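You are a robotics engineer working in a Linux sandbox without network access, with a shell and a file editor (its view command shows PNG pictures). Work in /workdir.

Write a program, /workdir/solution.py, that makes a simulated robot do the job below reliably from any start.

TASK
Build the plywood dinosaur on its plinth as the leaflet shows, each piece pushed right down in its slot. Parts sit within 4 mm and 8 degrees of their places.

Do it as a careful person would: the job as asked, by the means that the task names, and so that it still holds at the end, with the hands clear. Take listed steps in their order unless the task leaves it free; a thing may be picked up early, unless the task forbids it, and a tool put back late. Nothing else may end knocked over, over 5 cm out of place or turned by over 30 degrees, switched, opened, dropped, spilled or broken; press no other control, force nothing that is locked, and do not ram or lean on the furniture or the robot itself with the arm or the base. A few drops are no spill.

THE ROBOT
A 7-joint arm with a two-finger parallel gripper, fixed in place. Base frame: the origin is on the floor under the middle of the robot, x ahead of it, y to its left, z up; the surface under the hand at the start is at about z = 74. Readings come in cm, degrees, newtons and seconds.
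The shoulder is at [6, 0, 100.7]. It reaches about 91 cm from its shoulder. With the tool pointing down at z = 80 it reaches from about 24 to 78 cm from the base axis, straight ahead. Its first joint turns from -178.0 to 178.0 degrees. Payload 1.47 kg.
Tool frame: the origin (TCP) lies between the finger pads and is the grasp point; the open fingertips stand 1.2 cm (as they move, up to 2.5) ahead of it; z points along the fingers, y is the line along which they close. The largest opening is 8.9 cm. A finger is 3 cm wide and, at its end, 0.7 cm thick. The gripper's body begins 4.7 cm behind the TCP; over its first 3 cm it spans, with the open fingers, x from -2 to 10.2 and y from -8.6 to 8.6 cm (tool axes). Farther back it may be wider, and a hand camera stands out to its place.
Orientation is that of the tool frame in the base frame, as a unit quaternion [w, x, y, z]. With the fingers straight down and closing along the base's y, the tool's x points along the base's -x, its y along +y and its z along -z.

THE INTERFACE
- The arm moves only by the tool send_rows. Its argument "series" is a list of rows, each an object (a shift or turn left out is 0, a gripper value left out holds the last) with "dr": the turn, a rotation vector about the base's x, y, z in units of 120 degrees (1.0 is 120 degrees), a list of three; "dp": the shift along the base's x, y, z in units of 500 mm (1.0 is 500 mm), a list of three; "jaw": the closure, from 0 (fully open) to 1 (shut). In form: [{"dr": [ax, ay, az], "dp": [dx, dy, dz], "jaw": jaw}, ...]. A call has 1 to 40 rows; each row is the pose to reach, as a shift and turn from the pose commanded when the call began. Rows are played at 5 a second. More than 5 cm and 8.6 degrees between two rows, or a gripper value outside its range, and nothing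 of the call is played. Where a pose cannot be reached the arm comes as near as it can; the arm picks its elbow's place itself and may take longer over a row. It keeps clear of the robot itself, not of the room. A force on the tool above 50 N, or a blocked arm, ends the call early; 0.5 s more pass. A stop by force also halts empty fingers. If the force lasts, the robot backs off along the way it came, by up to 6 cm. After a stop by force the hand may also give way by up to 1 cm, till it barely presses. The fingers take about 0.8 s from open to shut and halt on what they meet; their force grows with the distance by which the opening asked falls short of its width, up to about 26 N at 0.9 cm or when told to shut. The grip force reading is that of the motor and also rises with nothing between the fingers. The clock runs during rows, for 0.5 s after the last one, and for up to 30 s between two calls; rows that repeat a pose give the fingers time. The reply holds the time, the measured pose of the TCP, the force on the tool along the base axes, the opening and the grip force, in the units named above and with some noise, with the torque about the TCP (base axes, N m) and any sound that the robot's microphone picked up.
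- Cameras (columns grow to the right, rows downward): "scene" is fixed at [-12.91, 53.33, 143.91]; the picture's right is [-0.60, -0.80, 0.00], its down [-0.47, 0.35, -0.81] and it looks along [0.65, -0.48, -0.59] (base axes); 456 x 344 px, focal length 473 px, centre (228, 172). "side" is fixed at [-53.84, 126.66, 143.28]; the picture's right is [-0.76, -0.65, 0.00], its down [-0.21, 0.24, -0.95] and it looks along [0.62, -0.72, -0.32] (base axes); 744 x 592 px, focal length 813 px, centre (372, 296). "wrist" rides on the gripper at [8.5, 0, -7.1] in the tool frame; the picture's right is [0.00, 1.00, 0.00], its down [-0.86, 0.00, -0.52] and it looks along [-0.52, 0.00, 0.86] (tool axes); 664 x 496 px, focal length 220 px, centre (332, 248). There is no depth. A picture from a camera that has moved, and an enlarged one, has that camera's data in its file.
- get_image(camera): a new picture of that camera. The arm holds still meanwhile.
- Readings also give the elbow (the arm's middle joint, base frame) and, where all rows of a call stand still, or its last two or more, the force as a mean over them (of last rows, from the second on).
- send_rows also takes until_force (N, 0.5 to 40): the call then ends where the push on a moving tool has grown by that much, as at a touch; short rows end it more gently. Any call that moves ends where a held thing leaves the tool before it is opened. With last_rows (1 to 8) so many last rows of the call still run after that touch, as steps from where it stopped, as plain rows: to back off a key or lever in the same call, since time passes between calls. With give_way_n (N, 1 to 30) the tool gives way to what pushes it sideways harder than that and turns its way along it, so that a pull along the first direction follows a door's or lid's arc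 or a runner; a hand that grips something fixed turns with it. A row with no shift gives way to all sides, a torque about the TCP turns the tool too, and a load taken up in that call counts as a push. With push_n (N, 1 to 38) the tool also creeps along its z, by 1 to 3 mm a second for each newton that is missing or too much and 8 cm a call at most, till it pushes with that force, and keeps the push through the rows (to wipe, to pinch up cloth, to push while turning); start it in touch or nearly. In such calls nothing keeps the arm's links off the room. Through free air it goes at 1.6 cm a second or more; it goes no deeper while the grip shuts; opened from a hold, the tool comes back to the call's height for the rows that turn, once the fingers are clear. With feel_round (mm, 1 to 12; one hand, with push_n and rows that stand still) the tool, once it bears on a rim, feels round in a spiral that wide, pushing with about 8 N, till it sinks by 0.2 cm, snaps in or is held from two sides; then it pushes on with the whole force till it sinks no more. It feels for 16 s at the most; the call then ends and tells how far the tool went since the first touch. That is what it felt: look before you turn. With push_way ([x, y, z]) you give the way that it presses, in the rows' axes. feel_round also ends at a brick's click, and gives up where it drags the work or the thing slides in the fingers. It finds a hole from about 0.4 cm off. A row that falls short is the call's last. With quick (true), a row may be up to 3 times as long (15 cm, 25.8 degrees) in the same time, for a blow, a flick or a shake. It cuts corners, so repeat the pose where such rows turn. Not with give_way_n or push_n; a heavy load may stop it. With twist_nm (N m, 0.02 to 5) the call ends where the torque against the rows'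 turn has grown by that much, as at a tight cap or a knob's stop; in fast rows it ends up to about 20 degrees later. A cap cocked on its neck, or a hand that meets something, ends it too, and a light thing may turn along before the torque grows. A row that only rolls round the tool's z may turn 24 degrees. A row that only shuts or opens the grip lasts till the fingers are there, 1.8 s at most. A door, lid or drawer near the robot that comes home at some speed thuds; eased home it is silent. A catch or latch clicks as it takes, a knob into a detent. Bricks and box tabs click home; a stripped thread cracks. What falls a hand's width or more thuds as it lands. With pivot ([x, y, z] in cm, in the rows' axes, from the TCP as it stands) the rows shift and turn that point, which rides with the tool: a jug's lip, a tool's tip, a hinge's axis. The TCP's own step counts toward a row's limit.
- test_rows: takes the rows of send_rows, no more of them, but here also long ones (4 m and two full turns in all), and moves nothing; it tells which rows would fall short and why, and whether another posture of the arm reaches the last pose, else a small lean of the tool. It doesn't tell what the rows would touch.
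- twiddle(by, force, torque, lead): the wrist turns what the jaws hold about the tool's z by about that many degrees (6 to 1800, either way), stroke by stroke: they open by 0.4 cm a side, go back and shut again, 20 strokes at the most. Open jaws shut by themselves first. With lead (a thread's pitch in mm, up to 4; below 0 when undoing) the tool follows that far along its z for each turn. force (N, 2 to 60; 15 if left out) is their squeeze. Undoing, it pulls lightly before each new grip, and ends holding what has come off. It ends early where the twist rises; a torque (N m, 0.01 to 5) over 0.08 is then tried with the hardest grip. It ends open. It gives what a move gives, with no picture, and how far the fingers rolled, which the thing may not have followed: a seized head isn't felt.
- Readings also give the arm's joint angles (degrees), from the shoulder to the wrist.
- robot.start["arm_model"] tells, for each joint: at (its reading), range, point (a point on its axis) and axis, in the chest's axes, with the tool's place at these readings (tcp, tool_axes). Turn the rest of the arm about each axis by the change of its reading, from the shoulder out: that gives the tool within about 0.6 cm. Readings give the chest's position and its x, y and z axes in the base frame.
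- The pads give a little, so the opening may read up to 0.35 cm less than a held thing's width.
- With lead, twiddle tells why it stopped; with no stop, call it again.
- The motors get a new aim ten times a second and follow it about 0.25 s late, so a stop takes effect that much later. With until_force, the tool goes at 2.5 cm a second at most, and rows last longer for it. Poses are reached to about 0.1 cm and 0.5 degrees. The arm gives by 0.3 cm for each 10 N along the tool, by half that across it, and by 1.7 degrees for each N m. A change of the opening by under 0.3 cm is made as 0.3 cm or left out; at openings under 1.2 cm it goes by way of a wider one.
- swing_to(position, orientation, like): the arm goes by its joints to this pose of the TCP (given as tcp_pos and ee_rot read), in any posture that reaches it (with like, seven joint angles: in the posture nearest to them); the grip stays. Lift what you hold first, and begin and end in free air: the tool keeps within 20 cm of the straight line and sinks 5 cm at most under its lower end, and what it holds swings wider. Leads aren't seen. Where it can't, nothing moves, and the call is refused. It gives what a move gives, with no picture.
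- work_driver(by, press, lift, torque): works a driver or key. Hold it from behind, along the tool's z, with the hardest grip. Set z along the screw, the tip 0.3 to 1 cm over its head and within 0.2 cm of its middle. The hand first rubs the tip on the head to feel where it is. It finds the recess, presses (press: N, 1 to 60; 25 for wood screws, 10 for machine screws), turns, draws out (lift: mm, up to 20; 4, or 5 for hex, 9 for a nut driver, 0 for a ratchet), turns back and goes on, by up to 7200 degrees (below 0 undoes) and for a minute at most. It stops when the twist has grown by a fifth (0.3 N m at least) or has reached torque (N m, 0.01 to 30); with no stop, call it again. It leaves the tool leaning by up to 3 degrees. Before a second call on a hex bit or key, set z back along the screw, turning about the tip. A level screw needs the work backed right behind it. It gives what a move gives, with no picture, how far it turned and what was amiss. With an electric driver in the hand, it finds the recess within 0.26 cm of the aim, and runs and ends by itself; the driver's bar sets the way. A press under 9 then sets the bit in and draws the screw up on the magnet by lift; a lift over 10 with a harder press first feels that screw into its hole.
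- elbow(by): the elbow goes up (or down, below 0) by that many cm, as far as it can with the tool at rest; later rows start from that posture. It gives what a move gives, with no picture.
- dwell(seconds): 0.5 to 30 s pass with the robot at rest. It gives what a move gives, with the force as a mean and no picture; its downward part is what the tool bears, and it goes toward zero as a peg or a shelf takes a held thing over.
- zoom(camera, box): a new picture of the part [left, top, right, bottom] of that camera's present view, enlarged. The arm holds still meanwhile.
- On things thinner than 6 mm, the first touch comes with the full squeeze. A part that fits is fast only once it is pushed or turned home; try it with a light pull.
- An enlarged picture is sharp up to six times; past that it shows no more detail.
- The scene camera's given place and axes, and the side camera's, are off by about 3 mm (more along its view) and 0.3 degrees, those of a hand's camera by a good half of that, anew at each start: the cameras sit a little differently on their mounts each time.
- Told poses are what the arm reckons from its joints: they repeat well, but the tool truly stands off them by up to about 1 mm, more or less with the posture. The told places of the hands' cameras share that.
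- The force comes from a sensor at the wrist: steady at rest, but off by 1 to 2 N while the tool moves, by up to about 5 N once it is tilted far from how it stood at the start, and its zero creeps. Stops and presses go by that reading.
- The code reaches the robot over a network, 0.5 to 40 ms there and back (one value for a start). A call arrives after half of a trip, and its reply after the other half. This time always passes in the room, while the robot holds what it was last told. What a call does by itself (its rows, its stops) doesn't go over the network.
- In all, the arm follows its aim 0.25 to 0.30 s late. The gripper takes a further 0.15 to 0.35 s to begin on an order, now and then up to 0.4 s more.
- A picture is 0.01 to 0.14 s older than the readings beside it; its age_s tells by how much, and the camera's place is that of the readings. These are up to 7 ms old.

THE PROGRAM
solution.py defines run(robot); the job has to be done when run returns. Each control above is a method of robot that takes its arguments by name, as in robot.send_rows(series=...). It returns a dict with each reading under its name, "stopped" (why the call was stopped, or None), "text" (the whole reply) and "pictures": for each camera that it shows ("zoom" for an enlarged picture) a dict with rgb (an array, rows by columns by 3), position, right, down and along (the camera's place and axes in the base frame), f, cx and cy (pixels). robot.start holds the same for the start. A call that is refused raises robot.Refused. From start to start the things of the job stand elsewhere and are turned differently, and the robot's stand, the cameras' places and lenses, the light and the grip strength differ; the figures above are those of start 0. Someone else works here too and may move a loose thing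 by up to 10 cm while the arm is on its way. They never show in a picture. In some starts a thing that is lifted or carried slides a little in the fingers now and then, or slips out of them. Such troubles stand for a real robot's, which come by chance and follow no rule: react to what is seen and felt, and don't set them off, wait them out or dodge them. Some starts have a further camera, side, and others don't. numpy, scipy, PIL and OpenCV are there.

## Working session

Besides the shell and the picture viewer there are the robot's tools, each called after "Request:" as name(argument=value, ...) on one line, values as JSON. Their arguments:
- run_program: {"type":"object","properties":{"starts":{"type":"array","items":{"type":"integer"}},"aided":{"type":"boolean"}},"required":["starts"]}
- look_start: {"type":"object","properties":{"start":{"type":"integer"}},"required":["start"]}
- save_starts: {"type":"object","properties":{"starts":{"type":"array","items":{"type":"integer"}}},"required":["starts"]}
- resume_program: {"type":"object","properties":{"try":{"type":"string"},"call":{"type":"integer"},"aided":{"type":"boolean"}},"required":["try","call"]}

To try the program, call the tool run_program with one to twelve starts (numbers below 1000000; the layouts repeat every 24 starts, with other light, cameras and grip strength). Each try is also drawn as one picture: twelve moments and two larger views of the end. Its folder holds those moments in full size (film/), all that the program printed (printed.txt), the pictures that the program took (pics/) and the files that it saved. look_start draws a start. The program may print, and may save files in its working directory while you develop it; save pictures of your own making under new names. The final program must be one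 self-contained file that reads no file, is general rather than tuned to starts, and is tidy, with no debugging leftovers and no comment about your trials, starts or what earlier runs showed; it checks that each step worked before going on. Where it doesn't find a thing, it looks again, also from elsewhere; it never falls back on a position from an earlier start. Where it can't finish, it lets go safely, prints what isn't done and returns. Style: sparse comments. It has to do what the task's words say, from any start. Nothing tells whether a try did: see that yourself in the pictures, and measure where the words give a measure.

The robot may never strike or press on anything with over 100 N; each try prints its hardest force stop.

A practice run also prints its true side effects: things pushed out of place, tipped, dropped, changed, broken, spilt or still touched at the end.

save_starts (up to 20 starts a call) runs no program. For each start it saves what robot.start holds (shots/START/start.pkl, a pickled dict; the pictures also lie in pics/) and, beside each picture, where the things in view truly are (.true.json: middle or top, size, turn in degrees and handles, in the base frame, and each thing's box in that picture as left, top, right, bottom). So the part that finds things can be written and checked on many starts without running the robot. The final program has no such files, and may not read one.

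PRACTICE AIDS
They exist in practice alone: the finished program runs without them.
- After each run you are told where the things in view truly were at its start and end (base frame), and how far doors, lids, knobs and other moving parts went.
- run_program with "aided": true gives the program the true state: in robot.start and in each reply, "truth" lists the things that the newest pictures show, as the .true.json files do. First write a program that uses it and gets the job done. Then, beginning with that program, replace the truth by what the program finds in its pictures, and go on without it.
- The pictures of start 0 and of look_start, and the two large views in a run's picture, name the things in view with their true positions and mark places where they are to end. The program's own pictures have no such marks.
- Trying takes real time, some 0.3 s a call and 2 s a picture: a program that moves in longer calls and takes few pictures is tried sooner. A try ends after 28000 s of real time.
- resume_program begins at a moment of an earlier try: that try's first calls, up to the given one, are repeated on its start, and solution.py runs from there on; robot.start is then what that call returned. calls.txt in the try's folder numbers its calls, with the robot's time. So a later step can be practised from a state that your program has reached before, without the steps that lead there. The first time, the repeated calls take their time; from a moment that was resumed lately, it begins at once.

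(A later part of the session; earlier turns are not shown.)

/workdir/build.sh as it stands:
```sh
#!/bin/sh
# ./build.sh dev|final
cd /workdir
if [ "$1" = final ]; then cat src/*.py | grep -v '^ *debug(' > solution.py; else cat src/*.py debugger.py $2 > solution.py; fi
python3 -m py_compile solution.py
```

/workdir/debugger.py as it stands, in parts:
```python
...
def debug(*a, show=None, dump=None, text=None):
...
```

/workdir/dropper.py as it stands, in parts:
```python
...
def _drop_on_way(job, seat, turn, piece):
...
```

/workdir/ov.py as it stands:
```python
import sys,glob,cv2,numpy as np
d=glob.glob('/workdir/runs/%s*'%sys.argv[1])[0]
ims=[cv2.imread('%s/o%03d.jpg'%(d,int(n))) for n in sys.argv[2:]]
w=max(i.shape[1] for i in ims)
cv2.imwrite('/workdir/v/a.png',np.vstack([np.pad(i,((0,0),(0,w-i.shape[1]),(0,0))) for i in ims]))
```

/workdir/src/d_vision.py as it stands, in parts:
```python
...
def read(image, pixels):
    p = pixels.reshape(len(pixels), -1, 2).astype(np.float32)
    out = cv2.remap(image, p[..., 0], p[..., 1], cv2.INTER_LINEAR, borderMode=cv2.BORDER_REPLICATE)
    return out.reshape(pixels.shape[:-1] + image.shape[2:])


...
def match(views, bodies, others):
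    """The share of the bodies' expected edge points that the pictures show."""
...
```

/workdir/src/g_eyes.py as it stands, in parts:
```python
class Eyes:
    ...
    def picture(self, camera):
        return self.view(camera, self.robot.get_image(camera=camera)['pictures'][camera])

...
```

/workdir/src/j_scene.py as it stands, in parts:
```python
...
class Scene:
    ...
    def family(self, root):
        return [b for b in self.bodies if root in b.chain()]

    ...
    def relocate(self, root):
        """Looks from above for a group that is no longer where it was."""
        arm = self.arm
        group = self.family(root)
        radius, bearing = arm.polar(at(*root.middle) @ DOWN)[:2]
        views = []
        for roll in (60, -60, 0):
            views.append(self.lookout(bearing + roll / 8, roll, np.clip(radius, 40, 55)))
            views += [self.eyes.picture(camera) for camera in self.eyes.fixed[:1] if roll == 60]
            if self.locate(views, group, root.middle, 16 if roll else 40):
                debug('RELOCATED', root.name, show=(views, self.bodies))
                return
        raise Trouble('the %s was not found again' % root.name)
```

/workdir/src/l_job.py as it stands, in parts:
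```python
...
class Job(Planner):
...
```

```bash
cd /workdir; cat src/k_plan.py src/l_job.py; cat debugger.py dumper.py dropper.py main_data.py dev.py
```

```text
# ---------------------------------------------------------------- thinking ahead

LEEWAY = 4.2
AWKWARD = 6.0


def opening(piece):
    return piece.shape.thick + 2.0


class Planner(Scene):
    def relief(self, without, centre):
        return Relief([b for b in self.bodies if not set(without) & set(b.chain())], centre, self.floor)

    def plan(self, piece, goals, push_x=0.0, moving=None):
        """The cheapest grasp that suits the piece's place and one of the goals: cost, grasp, goal's number."""
        costs, poses = grasps(piece.shape, push_x)
        costs = costs + self.arm.strain(piece.world @ poses, 9.5) / 2
        totals = np.array([costs + self.arm.strain(T @ poses, 7) for T in goals])
        here = Relief([b for b in self.bodies if b is not piece], piece.middle, self.floor)
        there = self.relief([moving or piece], goals[0][:3, 3])
        order = np.argsort(totals, axis=None)[:np.isfinite(totals).sum()]
        for part in np.split(order, [40, 200, 600]):
            k, i = np.unravel_index(part, totals.shape)
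            free = here.admits(piece.world @ poses[i], opening(piece))
            free[free] = there.admits(np.array(goals)[k[free]] @ poses[i[free]], piece.shape.thick + 1.2)
            if free.any():
                k, i = k[free][0], i[free][0]
                return totals[k, i], poses[i], k
        return np.inf, None, 0

    def overhung(self, piece):
        """Whether something stands in the way of lifting the piece straight up."""
        relief = self.relief([self.root(piece)], piece.middle)
        return not relief.clears(piece.world[None], piece.shape.face_points(0.4)[:, :3], self.floor + 2.3)[0]

    def spares(self, seat):
        return [b for b in self.bodies if b.name == seat.kind and all(s.piece is not b for s in self.seats)]

    def choose(self, seat):
        """The piece that is easiest to bring to a seat: cost, piece, grasp and the turn at the seat."""
        options = []
        for piece in [seat.piece] if seat.piece else self.spares(seat):
            goals = [seat.world @ at(yaw=turn) for turn in seat.turns]
            cost, G, k = (np.inf, None, 0) if self.overhung(piece) else self.plan(piece, goals, seat.push_x)
            options.append((cost, piece, G, seat.turns[k]))
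        return min(options, key=lambda o: o[0])

    def rehearse(self, rack):
        """Builds the rest in thought; gives the cost of the most awkward grasp at this rack."""
        saved = [(b, b.parent, b.local) for b in self.bodies]
        empty = [seat for seat in self.seats if seat.piece is None]
        worst = 0.0
        for seat in empty:
            piece = self.spares(seat)[0]
            if self.root(piece) is rack:
                cost, piece = self.choose(seat)[:2]
                worst = max(worst, min(cost, 20))
            seat.piece, piece.parent, piece.local = piece, seat.base.piece, seat.local
        for seat in empty:
            seat.piece = None
        for body, parent, local in saved:
            body.parent, body.local = parent, local
        return worst

    def free_to_slide(self, roots, shift):
        points = np.vstack([apply(b.world, b.shape.face_points(0.5)[:, :3]) for r in roots for b in self.family(r)])
        steps = np.array([at(*shift * k) for k in (0.5, 1)])
        return self.relief(roots, roots[0].middle).clears(steps, points, self.floor + 0.1).all()

    def best_shift(self, rack):
        """What to slide and by how much, within the rack's leeway, so that all its pieces can be had."""
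        best = (self.rehearse(rack) - 0.7, [], None)
        debug('rehearsed', rack.name, '%.1f' % (best[0] + 0.7))
        if best[0] < AWKWARD - 0.7:
            return best[1:]
        head = [b for b in self.bodies if b.name == 'head' and b.parent is self.table]
        inward = heading(self.arm.shoulder - rack.middle)
        aside = rack.middle - self.bodies[0].middle
        before = rack.local
        for far, angle in itertools.product((LEEWAY, 0.7 * LEEWAY), sorted(range(-100, 101, 20), key=abs)):
            shift = (self.origins[rack] - rack.middle + apply(at(yaw=inward + angle), [far, 0, 0])) * [1, 1, 0]
            roots = [rack] if self.free_to_slide([rack], shift) else head + [rack]
            if best[0] < 4.5 or (abs(angle) > 50 and shift @ aside < 0) or not self.free_to_slide(roots, shift):
                continue
            rack.local = moved(before, shift)
            cost = self.rehearse(rack) + 0.5 * (len(roots) - 1)
            rack.local = before
            if cost < best[0]:
                best = (cost, roots, shift)
        debug('best shift', '%.1f' % best[0], [r.name for r in best[1]], best[2])
        return best[1:]

    def handle(self, root, shift):
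        """The piece and grasp by which a group is best slid."""
        options = []
        for piece in self.family(root)[1:] or [root]:
            cost, G, _ = self.plan(piece, [moved(piece.world, shift)], moving=root)
            lever = abs(np.cross(piece.middle - root.middle, unit(shift))[2])
            options.append((cost + 0.3 * lever + 20 * self.overhung(piece), piece, G))
        return min(options, key=lambda o: o[0])[1:]


# ---------------------------------------------------------------- the job

HOVER = 1.6


class Job(Planner):
    def look(self, piece, root, frame):
        """Fits a group from close by; tells whether it is where it was thought to be."""
        views = self.eyes.close_up(frame, [piece], self.bodies)
        before = self.hold.local, root.world, piece.local
        self.fit(views, root)
        debug('  fit hold', offset(before[0], self.hold.local), 'root', offset(before[1], root.world)[[0, 1, 2, 5]], 'piece', offset(before[2], piece.local), scores(self, views, piece, root), show=(views, self.bodies))
        return views, match(views[:1], self.family(root), self.bodies) > 0.42

    def take(self, piece, G):
        """Looks at a piece from just above and grips it; tells whether it is between the fingers."""
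        arm, root = self.arm, self.root(piece)
        debug('take', piece.name, apply(G, [0, 0, TIP]), G[:3, 2], arm.polar(piece.world @ G))
        top = apply(piece.world, piece.shape.corners)[:, 2].max()
        rise = top + 2.5 - apply(piece.world @ G, [0, 0, TIP])[2]
        arm.travel(moved(piece.world @ G, rise * UP), self.cruise(), opening(piece))
        views, there = self.look(piece, root, self.around(piece, 3))
        if not there:
            self.relocate(root)
            self.crowded = True
            return False
        if match(views, [piece], self.bodies) < 0.35:
            raise Trouble('the %s is gone' % piece.name)
        arm.settle()
        arm.line(moved(piece.world @ G, (rise - 1.5) * UP))
        if not arm.line(piece.world @ G, 0.5, until_force=4):
            return False
        arm.grip(0)
        if abs(arm.width - piece.shape.thick) > 0.3:
            arm.grip(opening(piece))
            return False
        return True

    def lift(self, piece, G):
        self.hold.local = at(z=TIP - 1) @ inv(pose(turn=turn_of(G)))
        piece.parent, piece.local = self.hold, inv(G @ self.hold.local)
        self.arm.line(moved(self.arm.aim, 2.5 * UP), 0.8)

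    def let_go(self, piece):
        self.arm.grip(piece.shape.thick + 1.2)
        self.arm.line(moved(self.arm.aim, 5 * UP), 1.5, rest=1)

    def slide(self, root, shift):
        arm = self.arm
        piece, G = self.handle(root, shift)
        if G is None or not self.take(piece, G):
            return False
        start = arm.pose
        arm.line(moved(arm.aim, shift), 0.4, until_force=14)
        root.local = moved(root.local, (arm.pose - start)[:3, 3] * [1, 1, 0])
        debug('slid', (arm.pose - start)[:3, 3], arm.force)
        self.let_go(piece)
        views = self.eyes.close_up(self.around(root, 2), [root], self.bodies)
        search(views, self.family(root), self.bodies, root, (0.8, 0.8, 0, 0, 0, 5), 2.5)
        self.fit(views, root)
        debug('  now off by', root.middle - self.origins[root], scores(self, views, piece, root), show=(views, self.bodies))
        return True

    def make_room(self):
        """Slides a rack a little where a piece is out of reach or would end up under the dinosaur."""
        self.crowded = False
        for rack in [b for b in self.bodies if b.name in ('rib rack', 'plate rack')]:
            for _ in range(3):
                roots, shift = self.best_shift(rack)
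                if not roots or np.linalg.norm(shift) < 0.5:
                    break
                all(self.slide(root, shift) for root in roots)

    def align(self, piece, seat, turn):
        """Brings the held piece just over its slot, and gives the hand's pose with the piece home."""
        arm, base = self.arm, seat.base.piece
        root, above = self.root(base), (seat.depth + HOVER) * UP

        def target():
            return seat.world @ at(yaw=turn) @ inv(piece.world) @ arm.pose

        for _ in range(6):
            goal = moved(target(), above)
            if np.linalg.norm((goal - arm.pose)[:2, 3]) > 2:
                arm.travel(goal, self.cruise(), radius=39 if piece.name == 'backbone' else None, touch=seat.touch + 1)
            else:
                arm.line(goal, 1.0, rest=1)
            self.check_hold(piece)
            frame = np.vstack([self.around(piece, 1), apply(seat.world, piece.shape.corners) - UP])
            views, there = self.look(piece, root, frame)
            if not there:
                self.relocate(root)
                self.crowded = True
                continue
            home = target()
            error = offset(arm.pose, moved(home, above))
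            arm.settle()
            if np.linalg.norm(error[:3]) < 0.45 and np.linalg.norm(error[3:]) < 2:
                return home
        raise Trouble('the %s could not be lined up with its slot' % piece.name)

    def check_hold(self, piece):
        if abs(self.arm.width - piece.shape.thick) > 0.3:
            raise Slip

    def insert(self, home, seat):
        """Lowers the piece into its slot, and works it in with small circles where it catches."""
        arm = self.arm
        step, sink = (0.06, 0.15) if seat.delicate else (0.15, 0.3)

        def gap():
            return (arm.pose - home)[2, 3]

        calm = arm.force
        if not arm.line(moved(home, (seat.depth + 0.3) * UP), 0.3, rest=2, until_force=seat.touch + 1):
            return False
        debug('  over', offset(home, moved(arm.pose, -(seat.depth + 0.3) * UP)))
        radii, last = [0.14, 0.2, 0.28], np.inf
        for _ in range(7):
            arm.line(moved(arm.aim, -(gap() + (0 if seat.delicate else 0.2)) * UP), step, rest=1, until_force=seat.touch)
            debug('  gap', (arm.pose - home)[:3, 3], arm.force - calm)
            stalled = last - gap() < 0.25
            radii = radii[1:] if stalled else radii
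            if gap() < (0.55 if stalled else 0.22) or not radii:
                break
            last, centre = gap(), arm.aim
            turns = np.linspace(0, 1, 25)[1:]
            end = moved(centre, -sink * UP)
            arm.play([moved(centre, apply(at(yaw=1080 * k), [radii[0], 0, -sink * k])) for k in turns] + [end] * 2)
            debug('  wiggled %.2f' % radii[0], (arm.pose - home)[:3, 3], arm.force - calm)
            arm.line(moved(end, 0.015 * (arm.force - calm)))
        return gap() < 0.55

    def place(self, piece, seat, turn):
        arm, base = self.arm, seat.base.piece
        for _ in range(4):
            home = self.align(piece, seat, turn)
            if self.insert(home, seat):
                break
            debug('NOT IN')
            arm.line(moved(arm.aim, (seat.depth + HOVER - (arm.pose - home)[2, 3]) * UP), 0.5)
        else:
            raise Trouble('the %s does not go into its slot' % piece.name)
        piece.put(base, seat.world)
        seat.piece = piece
        self.let_go(piece)
        views, _ = self.look(piece, self.root(base), self.around(piece, 2))
        for s in (seat.base, seat)[seat.base.base is None:]:
            s.piece.local = s.local
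            self.fit_either(views, s.piece, s.play, (0.2, 0, 1.3, 0, 5, 0), IN_SLOT)
        debug('  check', scores(self, views, piece, self.root(base)), show=(views, self.bodies))
        debug('seated', [(s.kind, np.array(s.miss())) for s in self.seats if s.piece and (s is seat or not s.sits())])

    def recover(self, piece):
        self.arm.robot.dwell(seconds=1.5)
        self.bodies.remove(piece)
        centre = self.arm.pose[:3, 3] * [1, 1, 0] + self.floor * UP
        debug('SLIPPED', piece.name, centre)
        radius, bearing = self.arm.polar(self.arm.pose)[:2]
        frame = centre + (14 + np.ptp(piece.shape.corners[:, 0]) / 2) * np.array([[1, 0, 0], [-1, 0, 0], [0, 1, 0], [0, -1, 0]])
        radius = np.clip(radius, 44, 56)
        views = [self.lookout(bearing + 8, 80, radius - 7, frame=frame)]
        views += [self.eyes.zoom('scene', frame)]
        views += [self.lookout(bearing, 0, radius, frame=frame), self.lookout(bearing - 8, -80, radius - 7, frame=frame)]
        debug(dump=(self, views, piece, centre))
        debug('FALLEN', show=(views, self.bodies))

    def fill(self, seat):
        for _ in range(5):
            if self.crowded:
                self.make_room()
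            cost, piece, G, turn = self.choose(seat)
            if G is None:
                raise Trouble('no grasp suits the %s' % piece.name)
            if self.take(piece, G):
                try:
                    self.lift(piece, G)
                    return self.place(piece, seat, turn)
                except Slip:
                    return self.recover(piece)
        raise Trouble('the %s could not be picked up' % seat.kind)

    def build(self):
        self.survey()
        self.crowded = True
        for seat in self.seats:
            debug('=====', seat.kind)
            self.fill(seat)
        self.arm.line(moved(self.arm.aim, 8 * UP))


def run(robot):
    try:
        Job(robot).build()
    except Trouble as trouble:
        debug('TROUBLE', trouble)
        print('Not finished: %s.' % trouble)


# ---- dev only
import pickle as _pk, time as _tm, os as _os
np.set_printoptions(precision=2, suppress=True, linewidth=220)
_LOG = open('log.txt', 'w'); _N = [0]
def _overlay(v, bodies):
    g = 175 / max(np.quantile(v.rgb, .9), 20)
    im = np.clip(v.rgb[:, :, ::-1] * g, 0, 255).astype('u1').copy()
    e = Edges(v, bodies, bodies, 3, 6.0)
    if len(e.points):
        pl, st = e.peaks(); ok = ((np.abs(pl) < 1.3) & (st > .42)).any(1)
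        for p, o in zip(e.pixels, ok):
            cv2.circle(im, tuple(np.round(p * 8).astype(int)), 8, (0, 255, 0) if o else (255, 0, 255), -1, cv2.LINE_AA, 3)
    return cv2.resize(im, (int(im.shape[1] * 400 / im.shape[0]), 400), interpolation=cv2.INTER_AREA)
import sys as _sys; _sys.path.insert(0, '/workdir'); import dumper as _du
np.set_printoptions(legacy='1.25')
_TXT = open('texts.txt', 'w')
def debug(*a, show=None, dump=None, text=None):
    tag = ''
    if text:
        print(text.replace('\n', ' | '), file=_TXT, flush=True)
    if dump:
        _du.dump(dump, 'd%03d.pk' % (_N[0] + 1), globals())
        if not a: return
    if show:
        _N[0] += 1; tag = '[%03d]' % _N[0]
        cv2.imwrite('o%03d.jpg' % _N[0], np.hstack([_overlay(v, show[1]) for v in show[0]]))
    print('%5.0f' % _tm.process_time(), *a, tag, file=_LOG, flush=True)
def scores(job, views, piece, root):
    return np.array([[f([v], b, job.bodies) for v in views] for b in ([piece], job.family(root)) for f in (match, colour_match)]).ravel()
import pickle,io
NS={}
def make(c): return NS[c].__new__(NS[c])
def shape(n): return NS['SHAPES'][n]
def reshape(o,t): return NS['Shape'](o,t)
def dump(obj,f,ns):
    names={id(s):n for n,s in ns['SHAPES'].items()}
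    class P(pickle.Pickler):
        def reducer_override(self,o):
            c=type(o).__name__
            if c=='Shape': return (shape,(names[id(o)],)) if id(o) in names else (reshape,(o.outline,o.thick))
            if c in("View","Body","Arm","Eyes","Job","Seat"):
                d={k:({} if k=='levels' else v) for k,v in o.__dict__.items() if k not in('robot',)}
                if c=='Eyes': d['first']={k:{a:(b if a!='rgb' else b*0) for a,b in v.items()} for k,v in d['first'].items()}
                return make,(c,),d
            return NotImplemented
    import gzip
    with gzip.open(f,'wb',1) as h: P(h).dump(obj)
def load(f,ns):
    import gzip
    NS.update(ns); return pickle.load(gzip.open(f))


# ---- dev only: drop pieces on purpose to collect pictures
import re as _re
_START = int(_re.search(r'start(\d+)', _os.getcwd()).group(1)) if 'start' in _os.getcwd() else 0
_rng = np.random.default_rng(_START)
def _drop_on_way(job, seat, turn, piece):
    arm = job.arm
    goal = moved(seat.world @ at(yaw=turn) @ inv(piece.world) @ arm.pose, (seat.depth + HOVER) * UP)
    path = arm.route(goal, job.cruise(), 39 if piece.name == 'backbone' else None)
    k = int(_rng.integers(1, len(path))); path = path[:k + 4]
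    rows = [{'dp': ((T - arm.aim)[:3, 3] / 50).tolist(), 'dr': (turn_of(T @ inv(arm.aim)) / 120).tolist()} for T in path]
    rows[max(k - 2, 0)]['jaw'] = closure(piece.shape.thick + .8)
    arm.note(arm.robot.send_rows(series=rows)); arm.settle()
    debug('DROP at row', k, 'of', len(path))
    raise Slip
def _build(self):
    self.survey(); self.crowded = True
    plan = {0: (0, [0, 2, 3, 4, 5, 6, 9, 11, 17]), 1: (1, [1, 3, 4, 6, 9, 11, 17]), 2: (3, [3, 4, 5, 6, 9, 11]), 3: (5, [5, 6, 9, 11, 17]), 4: (9, [9, 11, 17])}[_START // 24 % 5]
    for n, seat in enumerate(self.seats):
        debug('=====', seat.kind)
        if n < plan[0]:
            self.fill(seat); continue
        if n in plan[1]:
            place = self.place
            self.place = lambda piece, seat, turn: _drop_on_way(self, seat, turn, piece)
            try: self.fill(seat)
            except Trouble as t: debug('TROUBLE', t)
            self.place = place
        seat.piece = Body('ghost', SHAPES[seat.kind], seat.base.piece, seat.local)
Job.build = _build
import glob,pickle,sys
exec(''.join(open(f).read() for f in sorted(glob.glob('/workdir/src/*.py'))))
from mont import mont
np.set_printoptions(precision=2,suppress=True,linewidth=200)
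def overlay(v,bodies,others=None,gain=None,k=1,screens=False):
    g=gain or 170/np.quantile(v.rgb,.9)
    im=cv2.resize(np.clip(v.rgb[:,:,::-1]*g,0,255).astype('u1'),None,fx=k,fy=k,interpolation=cv2.INTER_CUBIC)
    e=Edges(v,bodies,others or bodies,3)
    if len(e.points):
        pl,st=e.peaks(); ok=((np.abs(pl)<1.3)&(st>0)).any(1)
        for p,o in zip(e.pixels,ok): cv2.circle(im,tuple(np.round(((p+.5)*k-.5)*8).astype(int)),6,(0,255,0) if o else (255,0,255),-1,cv2.LINE_AA,3)
    if screens:
        for s,T in v.screens:
            for r in s.edges:
                p,d=v.project(apply(T,[r[:3],r[3:6]]))
                if d.min()>.5: cv2.line(im,*[tuple((q*k).astype(int)) for q in p],(255,255,0),1)
    return im
def tool(p):
    T=np.eye(4);T[:3,:3]=p['R'];T[:3,3]=p['tcp'];return T
def racked(name,T):
    r=Body(name,SHAPES[name],None,T)
    return [r]+[Body(k,SHAPES[k],r,at(x,y,z)) for k,x,y,z in STOCK.get(name,[])]
from tr import truth
def true_groups(T):
    g={}
    by=lambda n:[t for t in T if t['name'].startswith(n)]
    t=by('dinosaur')[0]; g['plinth']=at(*t['centre'][:2],74,t['yaw'])
    t=by('head')[0]; g['head']=at(*t['centre'][:2],74,t['yaw'])@at(1.45)
    t=by('backbone')[0]; g['backbone rack']=at(*t['centre'][:2],74,t['yaw'])@at(-5.6)
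    t=by('large'); g['rib rack']=at(*np.mean([u['centre'][:2] for u in t],0),74,t[0]['yaw'])
    t=by('orange'); g['plate rack']=at(*np.mean([u['centre'][:2] for u in t],0),74,t[0]['yaw'])@at(0,2.75)
    return g
def start_views(i):
    s=pickle.load(open(f'/workdir/shots/{i}/start.pkl','rb')); q=s['ee_rot']
    T=np.eye(4); T[:3,:3]=Rotation.from_quat(q[1:]+q[:1]).as_matrix(); T[:3,3]=s['tcp_pos']
    return {k:View(p,Body(k),hand_screens(T,s['gripper_width'])) for k,p in s['pictures'].items()}

import dumper
def load(run,n): return dumper.load(glob.glob('/workdir/runs/%s*/d%03d.pk'%(run,n))[0],globals())
def debug(*a,**k): pass
```

```bash
cd /workdir; python3 sm.py 020 2>&1 | tail -40; grep -h "UNW\|REFUSED" runs/020*/log.txt | head; python3 - <<'E'
import re
s=open('dropper.py').read()
print(len(s))
E
cat sm.py; cat dropper.py | head -3; ls runs | tail -15; df -h . | tail -1
```

```text
== 020_start0 steps 1 cpu    13 real 28
 calibrated table 74.03 ['scene', 'wrist', 'side']; 1.widel UNWIND [-130.5, -8.8, 89.7, 106.1, 9.2, 74.2, 83.0]; 1.widel UNWOUND [-56.2, 0.3, 20.2, 106.2, 0.0, 73.6, 90.3]
== 020_start100 steps 10 cpu    35 real 507
 calibrated table 73.97 ['scene', 'wrist', 'side']; 1.widel hold[-0.4, -0.0, -0.2, -0.4] low[0.27, 0.82, 0.24, 0.64, 0.82, 0.85, 0.95, 0.86] #003; 1.widel w0.14@1.05 F3.5; 1.widel w0.20@0.70 F-1.1; 2.narrl w0.14@0.77 F0.4; 3.fernf UNWIND [-69.6, -17.4, 115.9, 107.6, 17.4, 65.5, 15.9]; 3.fernf UNWOUND [50.5, 8.4, 2.3, 108.1, -0.5, 63.3, 29.2]; 3.fernf hold[0.3, 0.0, -0.1, 0.0] #012; 5.headh hold[0.3, 0.0, -0.0, 0.3] #020; 5.headh w0.14@1.08 F0.1
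== 020_start11 steps 1 cpu    13 real 21
 calibrated table 73.82 ['scene', 'wrist', 'side']; 1.widel best shift 3.8 ['rib rack'] [-2.37 -3.52 0. ]
== 020_start28 steps 2 cpu    16 real 68
 calibrated table 73.96 ['scene', 'wrist', 'side']
== 020_start33 steps 2 cpu    15 real 71
 calibrated table 73.97 ['scene', 'wrist', 'side']; 1.widel UNWIND [-125.8, -22.3, 84.2, 105.7, 23.0, 77.4, 72.2]; 1.widel UNWOUND [-37.9, 0.2, 8.5, 106.2, -0.2, 73.6, 90.2]
== 020_start5 steps 1 cpu    12 real 23
 calibrated table 73.83 ['scene', 'wrist', 'side']
== 020_start53 steps 4 cpu    18 real 171
 calibrated table 73.91 ['scene', 'wrist', 'side']; 3.fernf hold[0.2, -0.0, -0.4, 0.1] #011
== 020_start56 steps 4 cpu    29 real 341
 calibrated table 73.95 ['scene', 'wrist', 'side']; 1.widel best shift 4.4 ['rib rack'] [-3.15 -2.85 0. ]; 1.widel UNWIND [-70.3, -15.7, 86.0, 106.2, 16.1, 75.2, 77.3]; 1.widel UNWOUND [14.0, 0.5, 10.0, 106.0, -0.2, 73.8, 90.1]; 1.widel slid [-3.14 -2.8 0.02] [ 1.6 1.4 -0.2]; 1.widel w0.14@0.63 F-0.3; 2.narrl low[0.73, 0.91, 0.22, 0.78, 0.33, 0.82, 0.94, 0.82] #009; 2.narrl RELOCATED plinth [010]; 2.narrl low[0.77, 0.91, 0.18, 0.78, 0.37, 0.82, 0.9, 0.82] #011; 2.narrl RELOCATED plinth [012]; 2.narrl low[0.72, 0.91, 0.18, 0.78, 0.35, 0.83, 0.89, 0.82] #013; 2.narrl RELOCATED plinth [014]; 2.narrl low[0.79, 0.89, 0.18, 0.78, 0.39, 0.83, 0.92, 0.82] #015; 2.narrl RELOCATED plinth [016]; 2.narrl low[0.66, 0.92, 0.21, 0.78, 0.35, 0.82, 0.92, 0.82] #017; 2.narrl RELOCATED plinth [018]; 2.narrl low[0.78, 0.88, 0.17, 0.78, 0.43, 0.83, 0.89, 0.82] #019; 3.fernf low[0.73, 0.74, 0.49, 0.81, 0.54, 0.82, 0.83, 0.78] #023
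== 020_start72 steps 6 cpu    25 real 247
 calibrated table 74.07 ['scene', 'wrist', 'side']; 3.fernf w0.14@0.75 F0.2
   13 UNWIND [-130.5, -8.8, 89.7, 106.1, 9.2, 74.2, 83.0] 
   13 UNWOUND [-56.2, 0.3, 20.2, 106.2, 0.0, 73.6, 90.3] 
   18 UNWIND [-69.6, -17.4, 115.9, 107.6, 17.4, 65.5, 15.9] 
   18 UNWOUND [50.5, 8.4, 2.3, 108.1, -0.5, 63.3, 29.2] 
   13 UNWIND [-125.8, -22.3, 84.2, 105.7, 23.0, 77.4, 72.2] 
   13 UNWOUND [-37.9, 0.2, 8.5, 106.2, -0.2, 73.6, 90.2] 
   13 UNWIND [-70.3, -15.7, 86.0, 106.2, 16.1, 75.2, 77.3] 
   13 UNWOUND [14.0, 0.5, 10.0, 106.0, -0.2, 73.8, 90.1] 
827
"""sm.py RUN... : anomalies only"""
import sys,re,glob,os,numpy as np
num=lambda s:np.array([float(x) for x in re.findall(r'-?\d*\.\d*(?:e-?\d+)?|-?\d+',s) if re.search(r'\d',x)])
for pat in sys.argv[1:]:
  for d in sorted(glob.glob('/workdir/runs/%s*'%pat)):
    L=open(d+'/log.txt').read().split('\n'); out=[]; cur=''; n=0; lowp=1; lowg=1
    for l in L:
        t=l[:5]; l=l[6:].strip()
        if l.startswith('====='): n+=1; cur='%d.%s'%(n,l[6:].split()[0][:4]+l.split()[-1][0]); continue
        if l.startswith('fit hold'):
            v=re.findall(r'\[([^\]]*)\]',l); h,r,p,s=[num(x) for x in v[:4]]; k=len(s)//4
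            a=[]
            if np.abs(h[:3]).max()>.25 or np.abs(h[3:]).max()>2: a.append('hold%s'%np.round(h[[0,1,2,4]],1).tolist())
            if np.abs(r[:3]).max()>.25 or abs(r[3])>1: a.append('root%s'%np.round(r,1).tolist())
            if np.abs(p[:3]).max()>.2 or (np.abs(p[3:]).max()>2 and 'head' not in cur): a.append('piece%s'%np.round(p,1).tolist())
            if s[:k].mean()<.55 or s[2*k]<.55: a.append('low%s'%s.tolist())
            if a: out.append('%s %s #%s'%(cur,' '.join(a),v[-1]))
        elif l.startswith('wiggled'):
            v=num(l); out.append('%s w%.2f@%.2f F%.1f'%(cur,v[0],v[3],v[6]))
        elif l.startswith('seated'):
            m=re.findall(r"'([a-z ]+)', array\(\[([^\]]*)\]",l)
            bad=[(k,num(x).tolist()) for k,x in m if num(x)[0]>.15 or num(x)[1]>4 or len(m)>1]
            if bad: out.append('%s seated %s'%(cur,bad))
        elif l.startswith('play'):
            if not l.endswith('None') and 'until_force' not in l: out.append(cur+' '+re.sub(' +',' ',l)[:260])
        elif re.match('[A-Z]{3}|best shift|slid|calib',l): out.append(cur+' '+re.sub(' +',' ',l)[:150])
        if l: cpu=t
    print('==',os.path.basename(d),'steps',n,'cpu',cpu,'real %.0f'%(os.path.getmtime(d+'/log.txt')-os.path.getmtime(d+'/o001.jpg')))
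    print('; '.join(out))


# ---- dev only: drop pieces on purpose to collect pictures
019_start29
019_start3
019_start31
019_start6
019_start8
019_start9
020_start0
020_start100
020_start11
020_start28
020_start33
020_start5
020_start53
020_start56
020_start72
/dev/vda        252G  3.9G   78G   5% /
```

```bash
cd /workdir; python3 ov.py 020_start56 9 10; grep -n "fit hold" runs/020_start56/log.txt | cut -c1-220
```

```text
45:   14   fit hold [0. 0. 0. 0. 0. 0.] root [-0.02 -0.05  0.02  0.02] piece [-0.   -0.02  0.02 -0.11  0.09 -0.09] [0.84 0.86 0.72 0.86 0.73 0.85 0.86 0.91] [002]
59:   17   fit hold [0. 0. 0. 0. 0. 0.] root [-0.05 -0.01  0.05 -0.05] piece [-0.01 -0.02 -0.01  0.02  0.14  0.07] [0.7  0.75 0.5  0.84 0.72 0.87 0.67 0.9 ] [004]
67:   18   fit hold [-0.13  0.01 -0.   -0.13  0.27  0.02] root [ 0.03 -0.08  0.   -0.04] piece [0. 0. 0. 0. 0. 0.] [0.66 0.95 0.45 0.82 0.66 0.78 0.91 0.85] [005]
79:   18   fit hold [0. 0. 0. 0. 0. 0.] root [ 0.    0.02 -0.04 -0.01] piece [ 0.02 -0.    0.02 -0.02  0.06 -0.17] [0.81 0.89 0.57 0.83 0.65 0.82 0.9  0.84] [006]
87:   19   fit hold [0. 0. 0. 0. 0. 0.] root [ 0.03  0.12 -0.02  0.24] piece [-0.03  0.01 -0.01 -0.02 -0.03 -0.06] [0.57 0.84 0.39 0.87 0.74 0.9  0.68 0.9 ] [008]
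95:   20   fit hold [-0.08  0.03 -0.01 -0.17  0.48  0.01] root [-0.01 -0.07  0.06 -0.22] piece [0. 0. 0. 0. 0. 0.] [0.73 0.91 0.22 0.78 0.33 0.82 0.94 0.82] [009]
106:   21   fit hold [-0.02 -0.01  0.    0.28 -0.17 -0.09] root [-0.06 -0.07  0.02 -0.08] piece [0. 0. 0. 0. 0. 0.] [0.77 0.91 0.18 0.78 0.37 0.82 0.9  0.82] [011]
117:   22   fit hold [-0.01  0.02  0.01  0.1   0.06 -0.11] root [-0.04 -0.06  0.02 -0.11] piece [0. 0. 0. 0. 0. 0.] [0.72 0.91 0.18 0.78 0.35 0.83 0.89 0.82] [013]
128:   22   fit hold [ 0.02 -0.05 -0.03  0.01 -0.06  0.  ] root [-0.1  -0.05  0.02 -0.07] piece [0. 0. 0. 0. 0. 0.] [0.79 0.89 0.18 0.78 0.39 0.83 0.92 0.82] [015]
139:   23   fit hold [ 0.01  0.05  0.01 -0.01 -0.06  0.02] root [-0.04 -0.06  0.05 -0.08] piece [0. 0. 0. 0. 0. 0.] [0.66 0.92 0.21 0.78 0.35 0.82 0.92 0.82] [017]
150:   24   fit hold [-0.02 -0.02 -0.01 -0.07  0.08  0.05] root [-0.06 -0.06  0.04 -0.1 ] piece [0. 0. 0. 0. 0. 0.] [0.78 0.88 0.17 0.78 0.43 0.83 0.89 0.82] [019]
157:   25   fit hold [0. 0. 0. 0. 0. 0.] root [ 0.   -0.01 -0.    0.01] piece [ 0.05 -0.02  0.01  0.13  0.06  0.18] [0.79 0.86 0.4  0.8  0.67 0.85 0.85 0.81] [020]
167:   26   fit hold [0. 0. 0. 0. 0. 0.] root [-0.   -0.04  0.02  0.02] piece [ 0.    0.01  0.01  0.13 -0.02  0.07] [0.81 0.66 0.72 0.89 0.67 0.88 0.76 0.9 ] [022]
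175:   27   fit hold [ 0.05 -0.12  0.    0.1   0.14  0.24] root [ 0.06  0.06 -0.04  0.26] piece [0. 0. 0. 0. 0. 0.] [0.73 0.74 0.49 0.81 0.54 0.82 0.83 0.78] [023]
182:   27   fit hold [0. 0. 0. 0. 0. 0.] root [ 0.01  0.02 -0.03 -0.09] piece [ 0.03  0.03  0.03  0.09 -0.14 -0.12] [0.72 0.73 0.82 0.85 0.65 0.81 0.84 0.81] [024]
```

View /workdir/v/a.png

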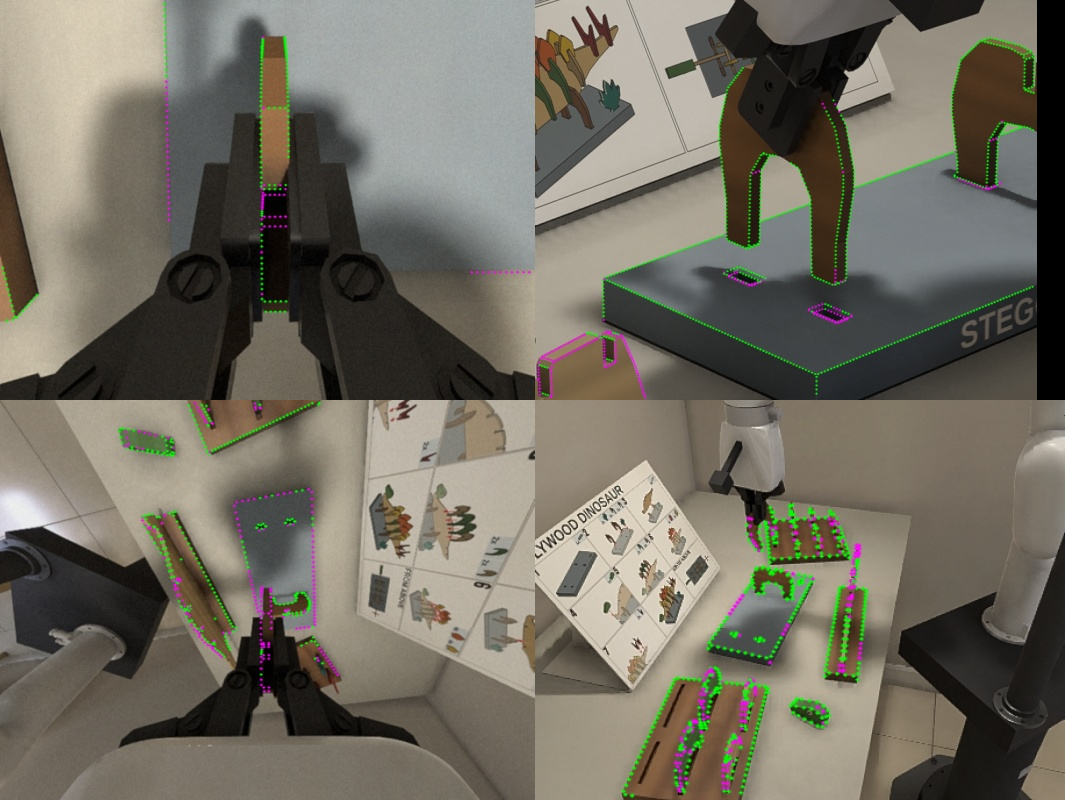

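```bash
cd /workdir; python3 - <<'E'
s=open('dropper.py').read()
s=s.replace("""            place = self.place
            self.place = lambda piece, seat, turn: _drop_on_way(self, seat, turn, piece)
""","""            place = Job.place
            Job.place = lambda job, piece, seat, turn: _drop_on_way(job, seat, turn, piece)
""").replace("self.place = place","Job.place = place")
open('dropper.py','w').write(s)
s=open('main_data.py').read()
s=s.replace("""            place = self.place
            self.place = lambda piece, seat, turn: _drop_on_way(self, seat, turn, piece)
""","""            place = Job.place
            Job.place = lambda job, piece, seat, turn: _drop_on_way(job, seat, turn, piece)
""").replace("self.place = place","Job.place = place")
open('main_data.py','w').write(s)
s=open('src/l_job.py').read()
s=s.replace("""        return views, match(views[:1], self.family(root), self.bodies) > 0.42
""","""        group = self.family(root)
        return views, match(views[:1], group, self.bodies) > 0.42 or match(views, group, self.bodies) > 0.6
""")
s=s.replace("""        debug(dump=(self, views, piece, centre))
""","""        views += [self.eyes.picture('wrist')]
        truth = self.arm.robot.get_image(camera='scene').get('truth')
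        debug(dump=(self, views, piece, centre, truth))
""")
open('src/l_job.py','w').write(s)
E
cat main_data.py; cat dropper.py main_data.py > v/m.py; sh build.sh dev v/m.py
```

```text
def _build(self):
    self.survey(); self.crowded = True
    plan = {0: (0, [0, 2, 3, 4, 5, 6, 9, 11, 17]), 1: (1, [1, 3, 4, 6, 9, 11, 17]), 2: (3, [3, 4, 5, 6, 9, 11]), 3: (5, [5, 6, 9, 11, 17]), 4: (9, [9, 11, 17])}[_START // 24 % 5]
    for n, seat in enumerate(self.seats):
        debug('=====', seat.kind)
        if n < plan[0]:
            self.fill(seat); continue
        if n in plan[1]:
            place = Job.place
            Job.place = lambda job, piece, seat, turn: _drop_on_way(job, seat, turn, piece)
            try: self.fill(seat)
            except Trouble as t: debug('TROUBLE', t)
            Job.place = place
        seat.piece = Body('ghost', SHAPES[seat.kind], seat.base.piece, seat.local)
Job.build = _build
```

Request:
run_program(starts=[5], aided=true)

```text
start 5: the program ran to its end; ended at 272 s after 164 calls; force stops 0; side effects: none; picture: runs/021_start5/film.png
truly, at the start (base frame, cm): dinosaur plinth middle [46.8, 42.5, 75.0], turned 148.0 degrees; narrow leg piece middle [17.2, 76.4, 78.8], turned -49.0 degrees; wide leg piece middle [24.7, 67.7, 78.8], turned -49.0 degrees; backbone piece middle [31.6, 28.3, 79.4], turned -61.0 degrees; head piece middle [9.7, 53.1, 75.7], turned -96.0 degrees; small rib piece middle [7.7, 67.6, 78.3], turned -49.0 degrees; yellow back plate middle [60.0, 11.5, 77.1], turned -19.0 degrees; yellow back plate middle [68.8, 14.3, 77.1], turned -19.0 degrees; large rib piece middle [12.4, 72.0, 79.0], turned -49.0 degrees; orange back plate middle [67.1, 9.1, 77.7], turned -19.0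 degrees; orange back plate middle [61.7, 16.7, 77.7], turned -19.0 degrees; large rib piece middle [20.0, 63.3, 79.0], turned -49.0 degrees; orange back plate middle [75.9, 11.9, 77.7], turned -19.0 degrees; orange back plate middle [70.6, 19.5, 77.7], turned -19.0 degrees; small rib piece middle [14.9, 59.2, 78.3], turned -49.0 degrees; yellow back plate middle [74.2, 6.7, 77.1], turned -19.0 degrees
truly, at the end (base frame, cm): dinosaur plinth middle [46.8, 42.5, 75.0], turned 148.0 degrees; narrow leg piece middle [17.1, 76.4, 78.8], turned -49.0 degrees; wide leg piece middle [35.2, 54.2, 75.9], turned -91.0 degrees; backbone piece middle [32.4, 28.8, 79.8], turned -60.0 degrees; head piece middle [53.5, 36.2, 77.7], turned 160.0 degrees; small rib piece middle [20.1, 59.7, 79.1], turned -59.0 degrees; yellow back plate middle [60.0, 11.5, 77.1], turned -19.0 degrees; yellow back plate middle [68.9, 14.3, 77.1], turned -19.0 degrees; large rib piece middle [12.4, 72.0, 79.0], turned -49.0 degrees; orange back plate middle [50.7, 31.3, 75.9], turned 154.0 degrees; orange back plate middle [61.7, 16.7, 77.7], turned -19.0 degrees; large rib piece middle [20.1, 63.3, 79.0], turned -49.0 degrees; orange back plate middle [75.9, 12.0, 77.7], turned -19.0 degrees; orange back plate middle [70.6, 19.6, 77.7], turned -19.0 degrees; small rib piece middle [14.9, 59.2, 78.3], turned -49.0 degrees; yellow back plate middle [65.4, 15.9, 76.1], turned 17.0 degrees
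```

View /workdir/runs/021_start5/film.png

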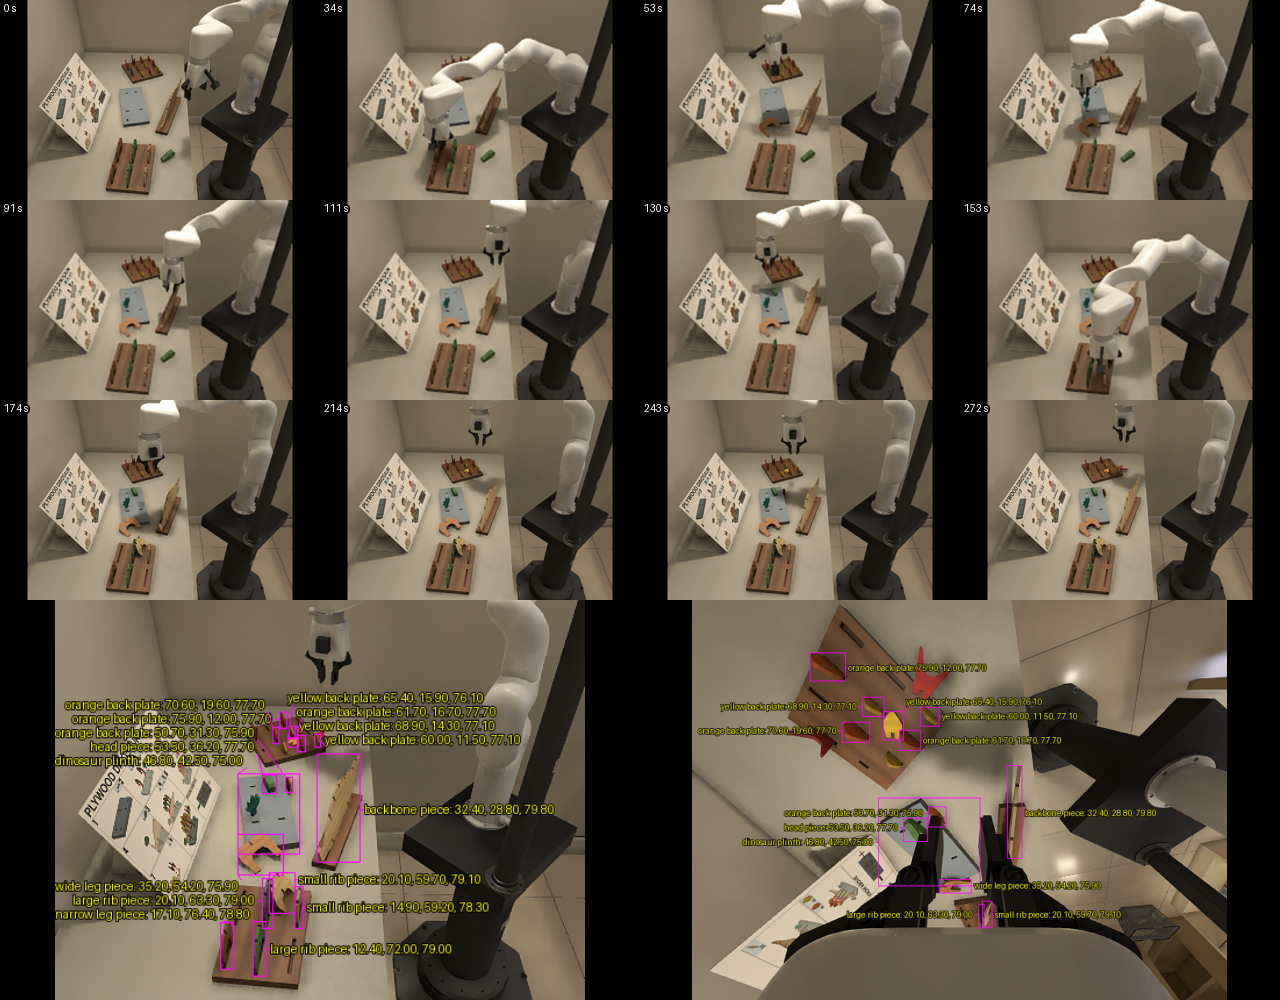

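```bash
cd /workdir; grep -n "DROP\|FALLEN\|TROUBLE\|SLIPPED\|=====" runs/021_start5/log.txt | cut -c1-150 | grep -v "====="
```

```text
47:   12 DROP at row 11 of 15 
48:   12 SLIPPED wide leg [40.27 46.06 73.79] 
55:   12 FALLEN [003]
66:   13 DROP at row 22 of 26 
67:   13 SLIPPED fern [40.5  51.38 73.79] 
71:   13 FALLEN [005]
81:   14 DROP at row 1 of 5 
82:   14 SLIPPED backbone [29.95 30.78 73.79] 
86:   15 FALLEN [007]
96:   15 DROP at row 17 of 21 
97:   15 SLIPPED head [61.8  33.1  73.79] 
101:   16 FALLEN [009]
111:   16 DROP at row 9 of 13 
112:   16 SLIPPED small rib [35.97 52.98 73.79] 
116:   16 FALLEN [011]
122:   17 TROUBLE the large rib is gone 
134:   18 DROP at row 8 of 12 
135:   18 SLIPPED yellow plate [60.52 30.76 73.79] 
139:   18 FALLEN [014]
150:   18 DROP at row 10 of 14 
151:   18 SLIPPED orange plate [52.23 40.18 73.79] 
155:   19 FALLEN [016]
170:   19 DROP at row 6 of 10 
171:   19 SLIPPED tail spikes [60.24 24.48 73.79] 
175:   19 FALLEN [018]
```

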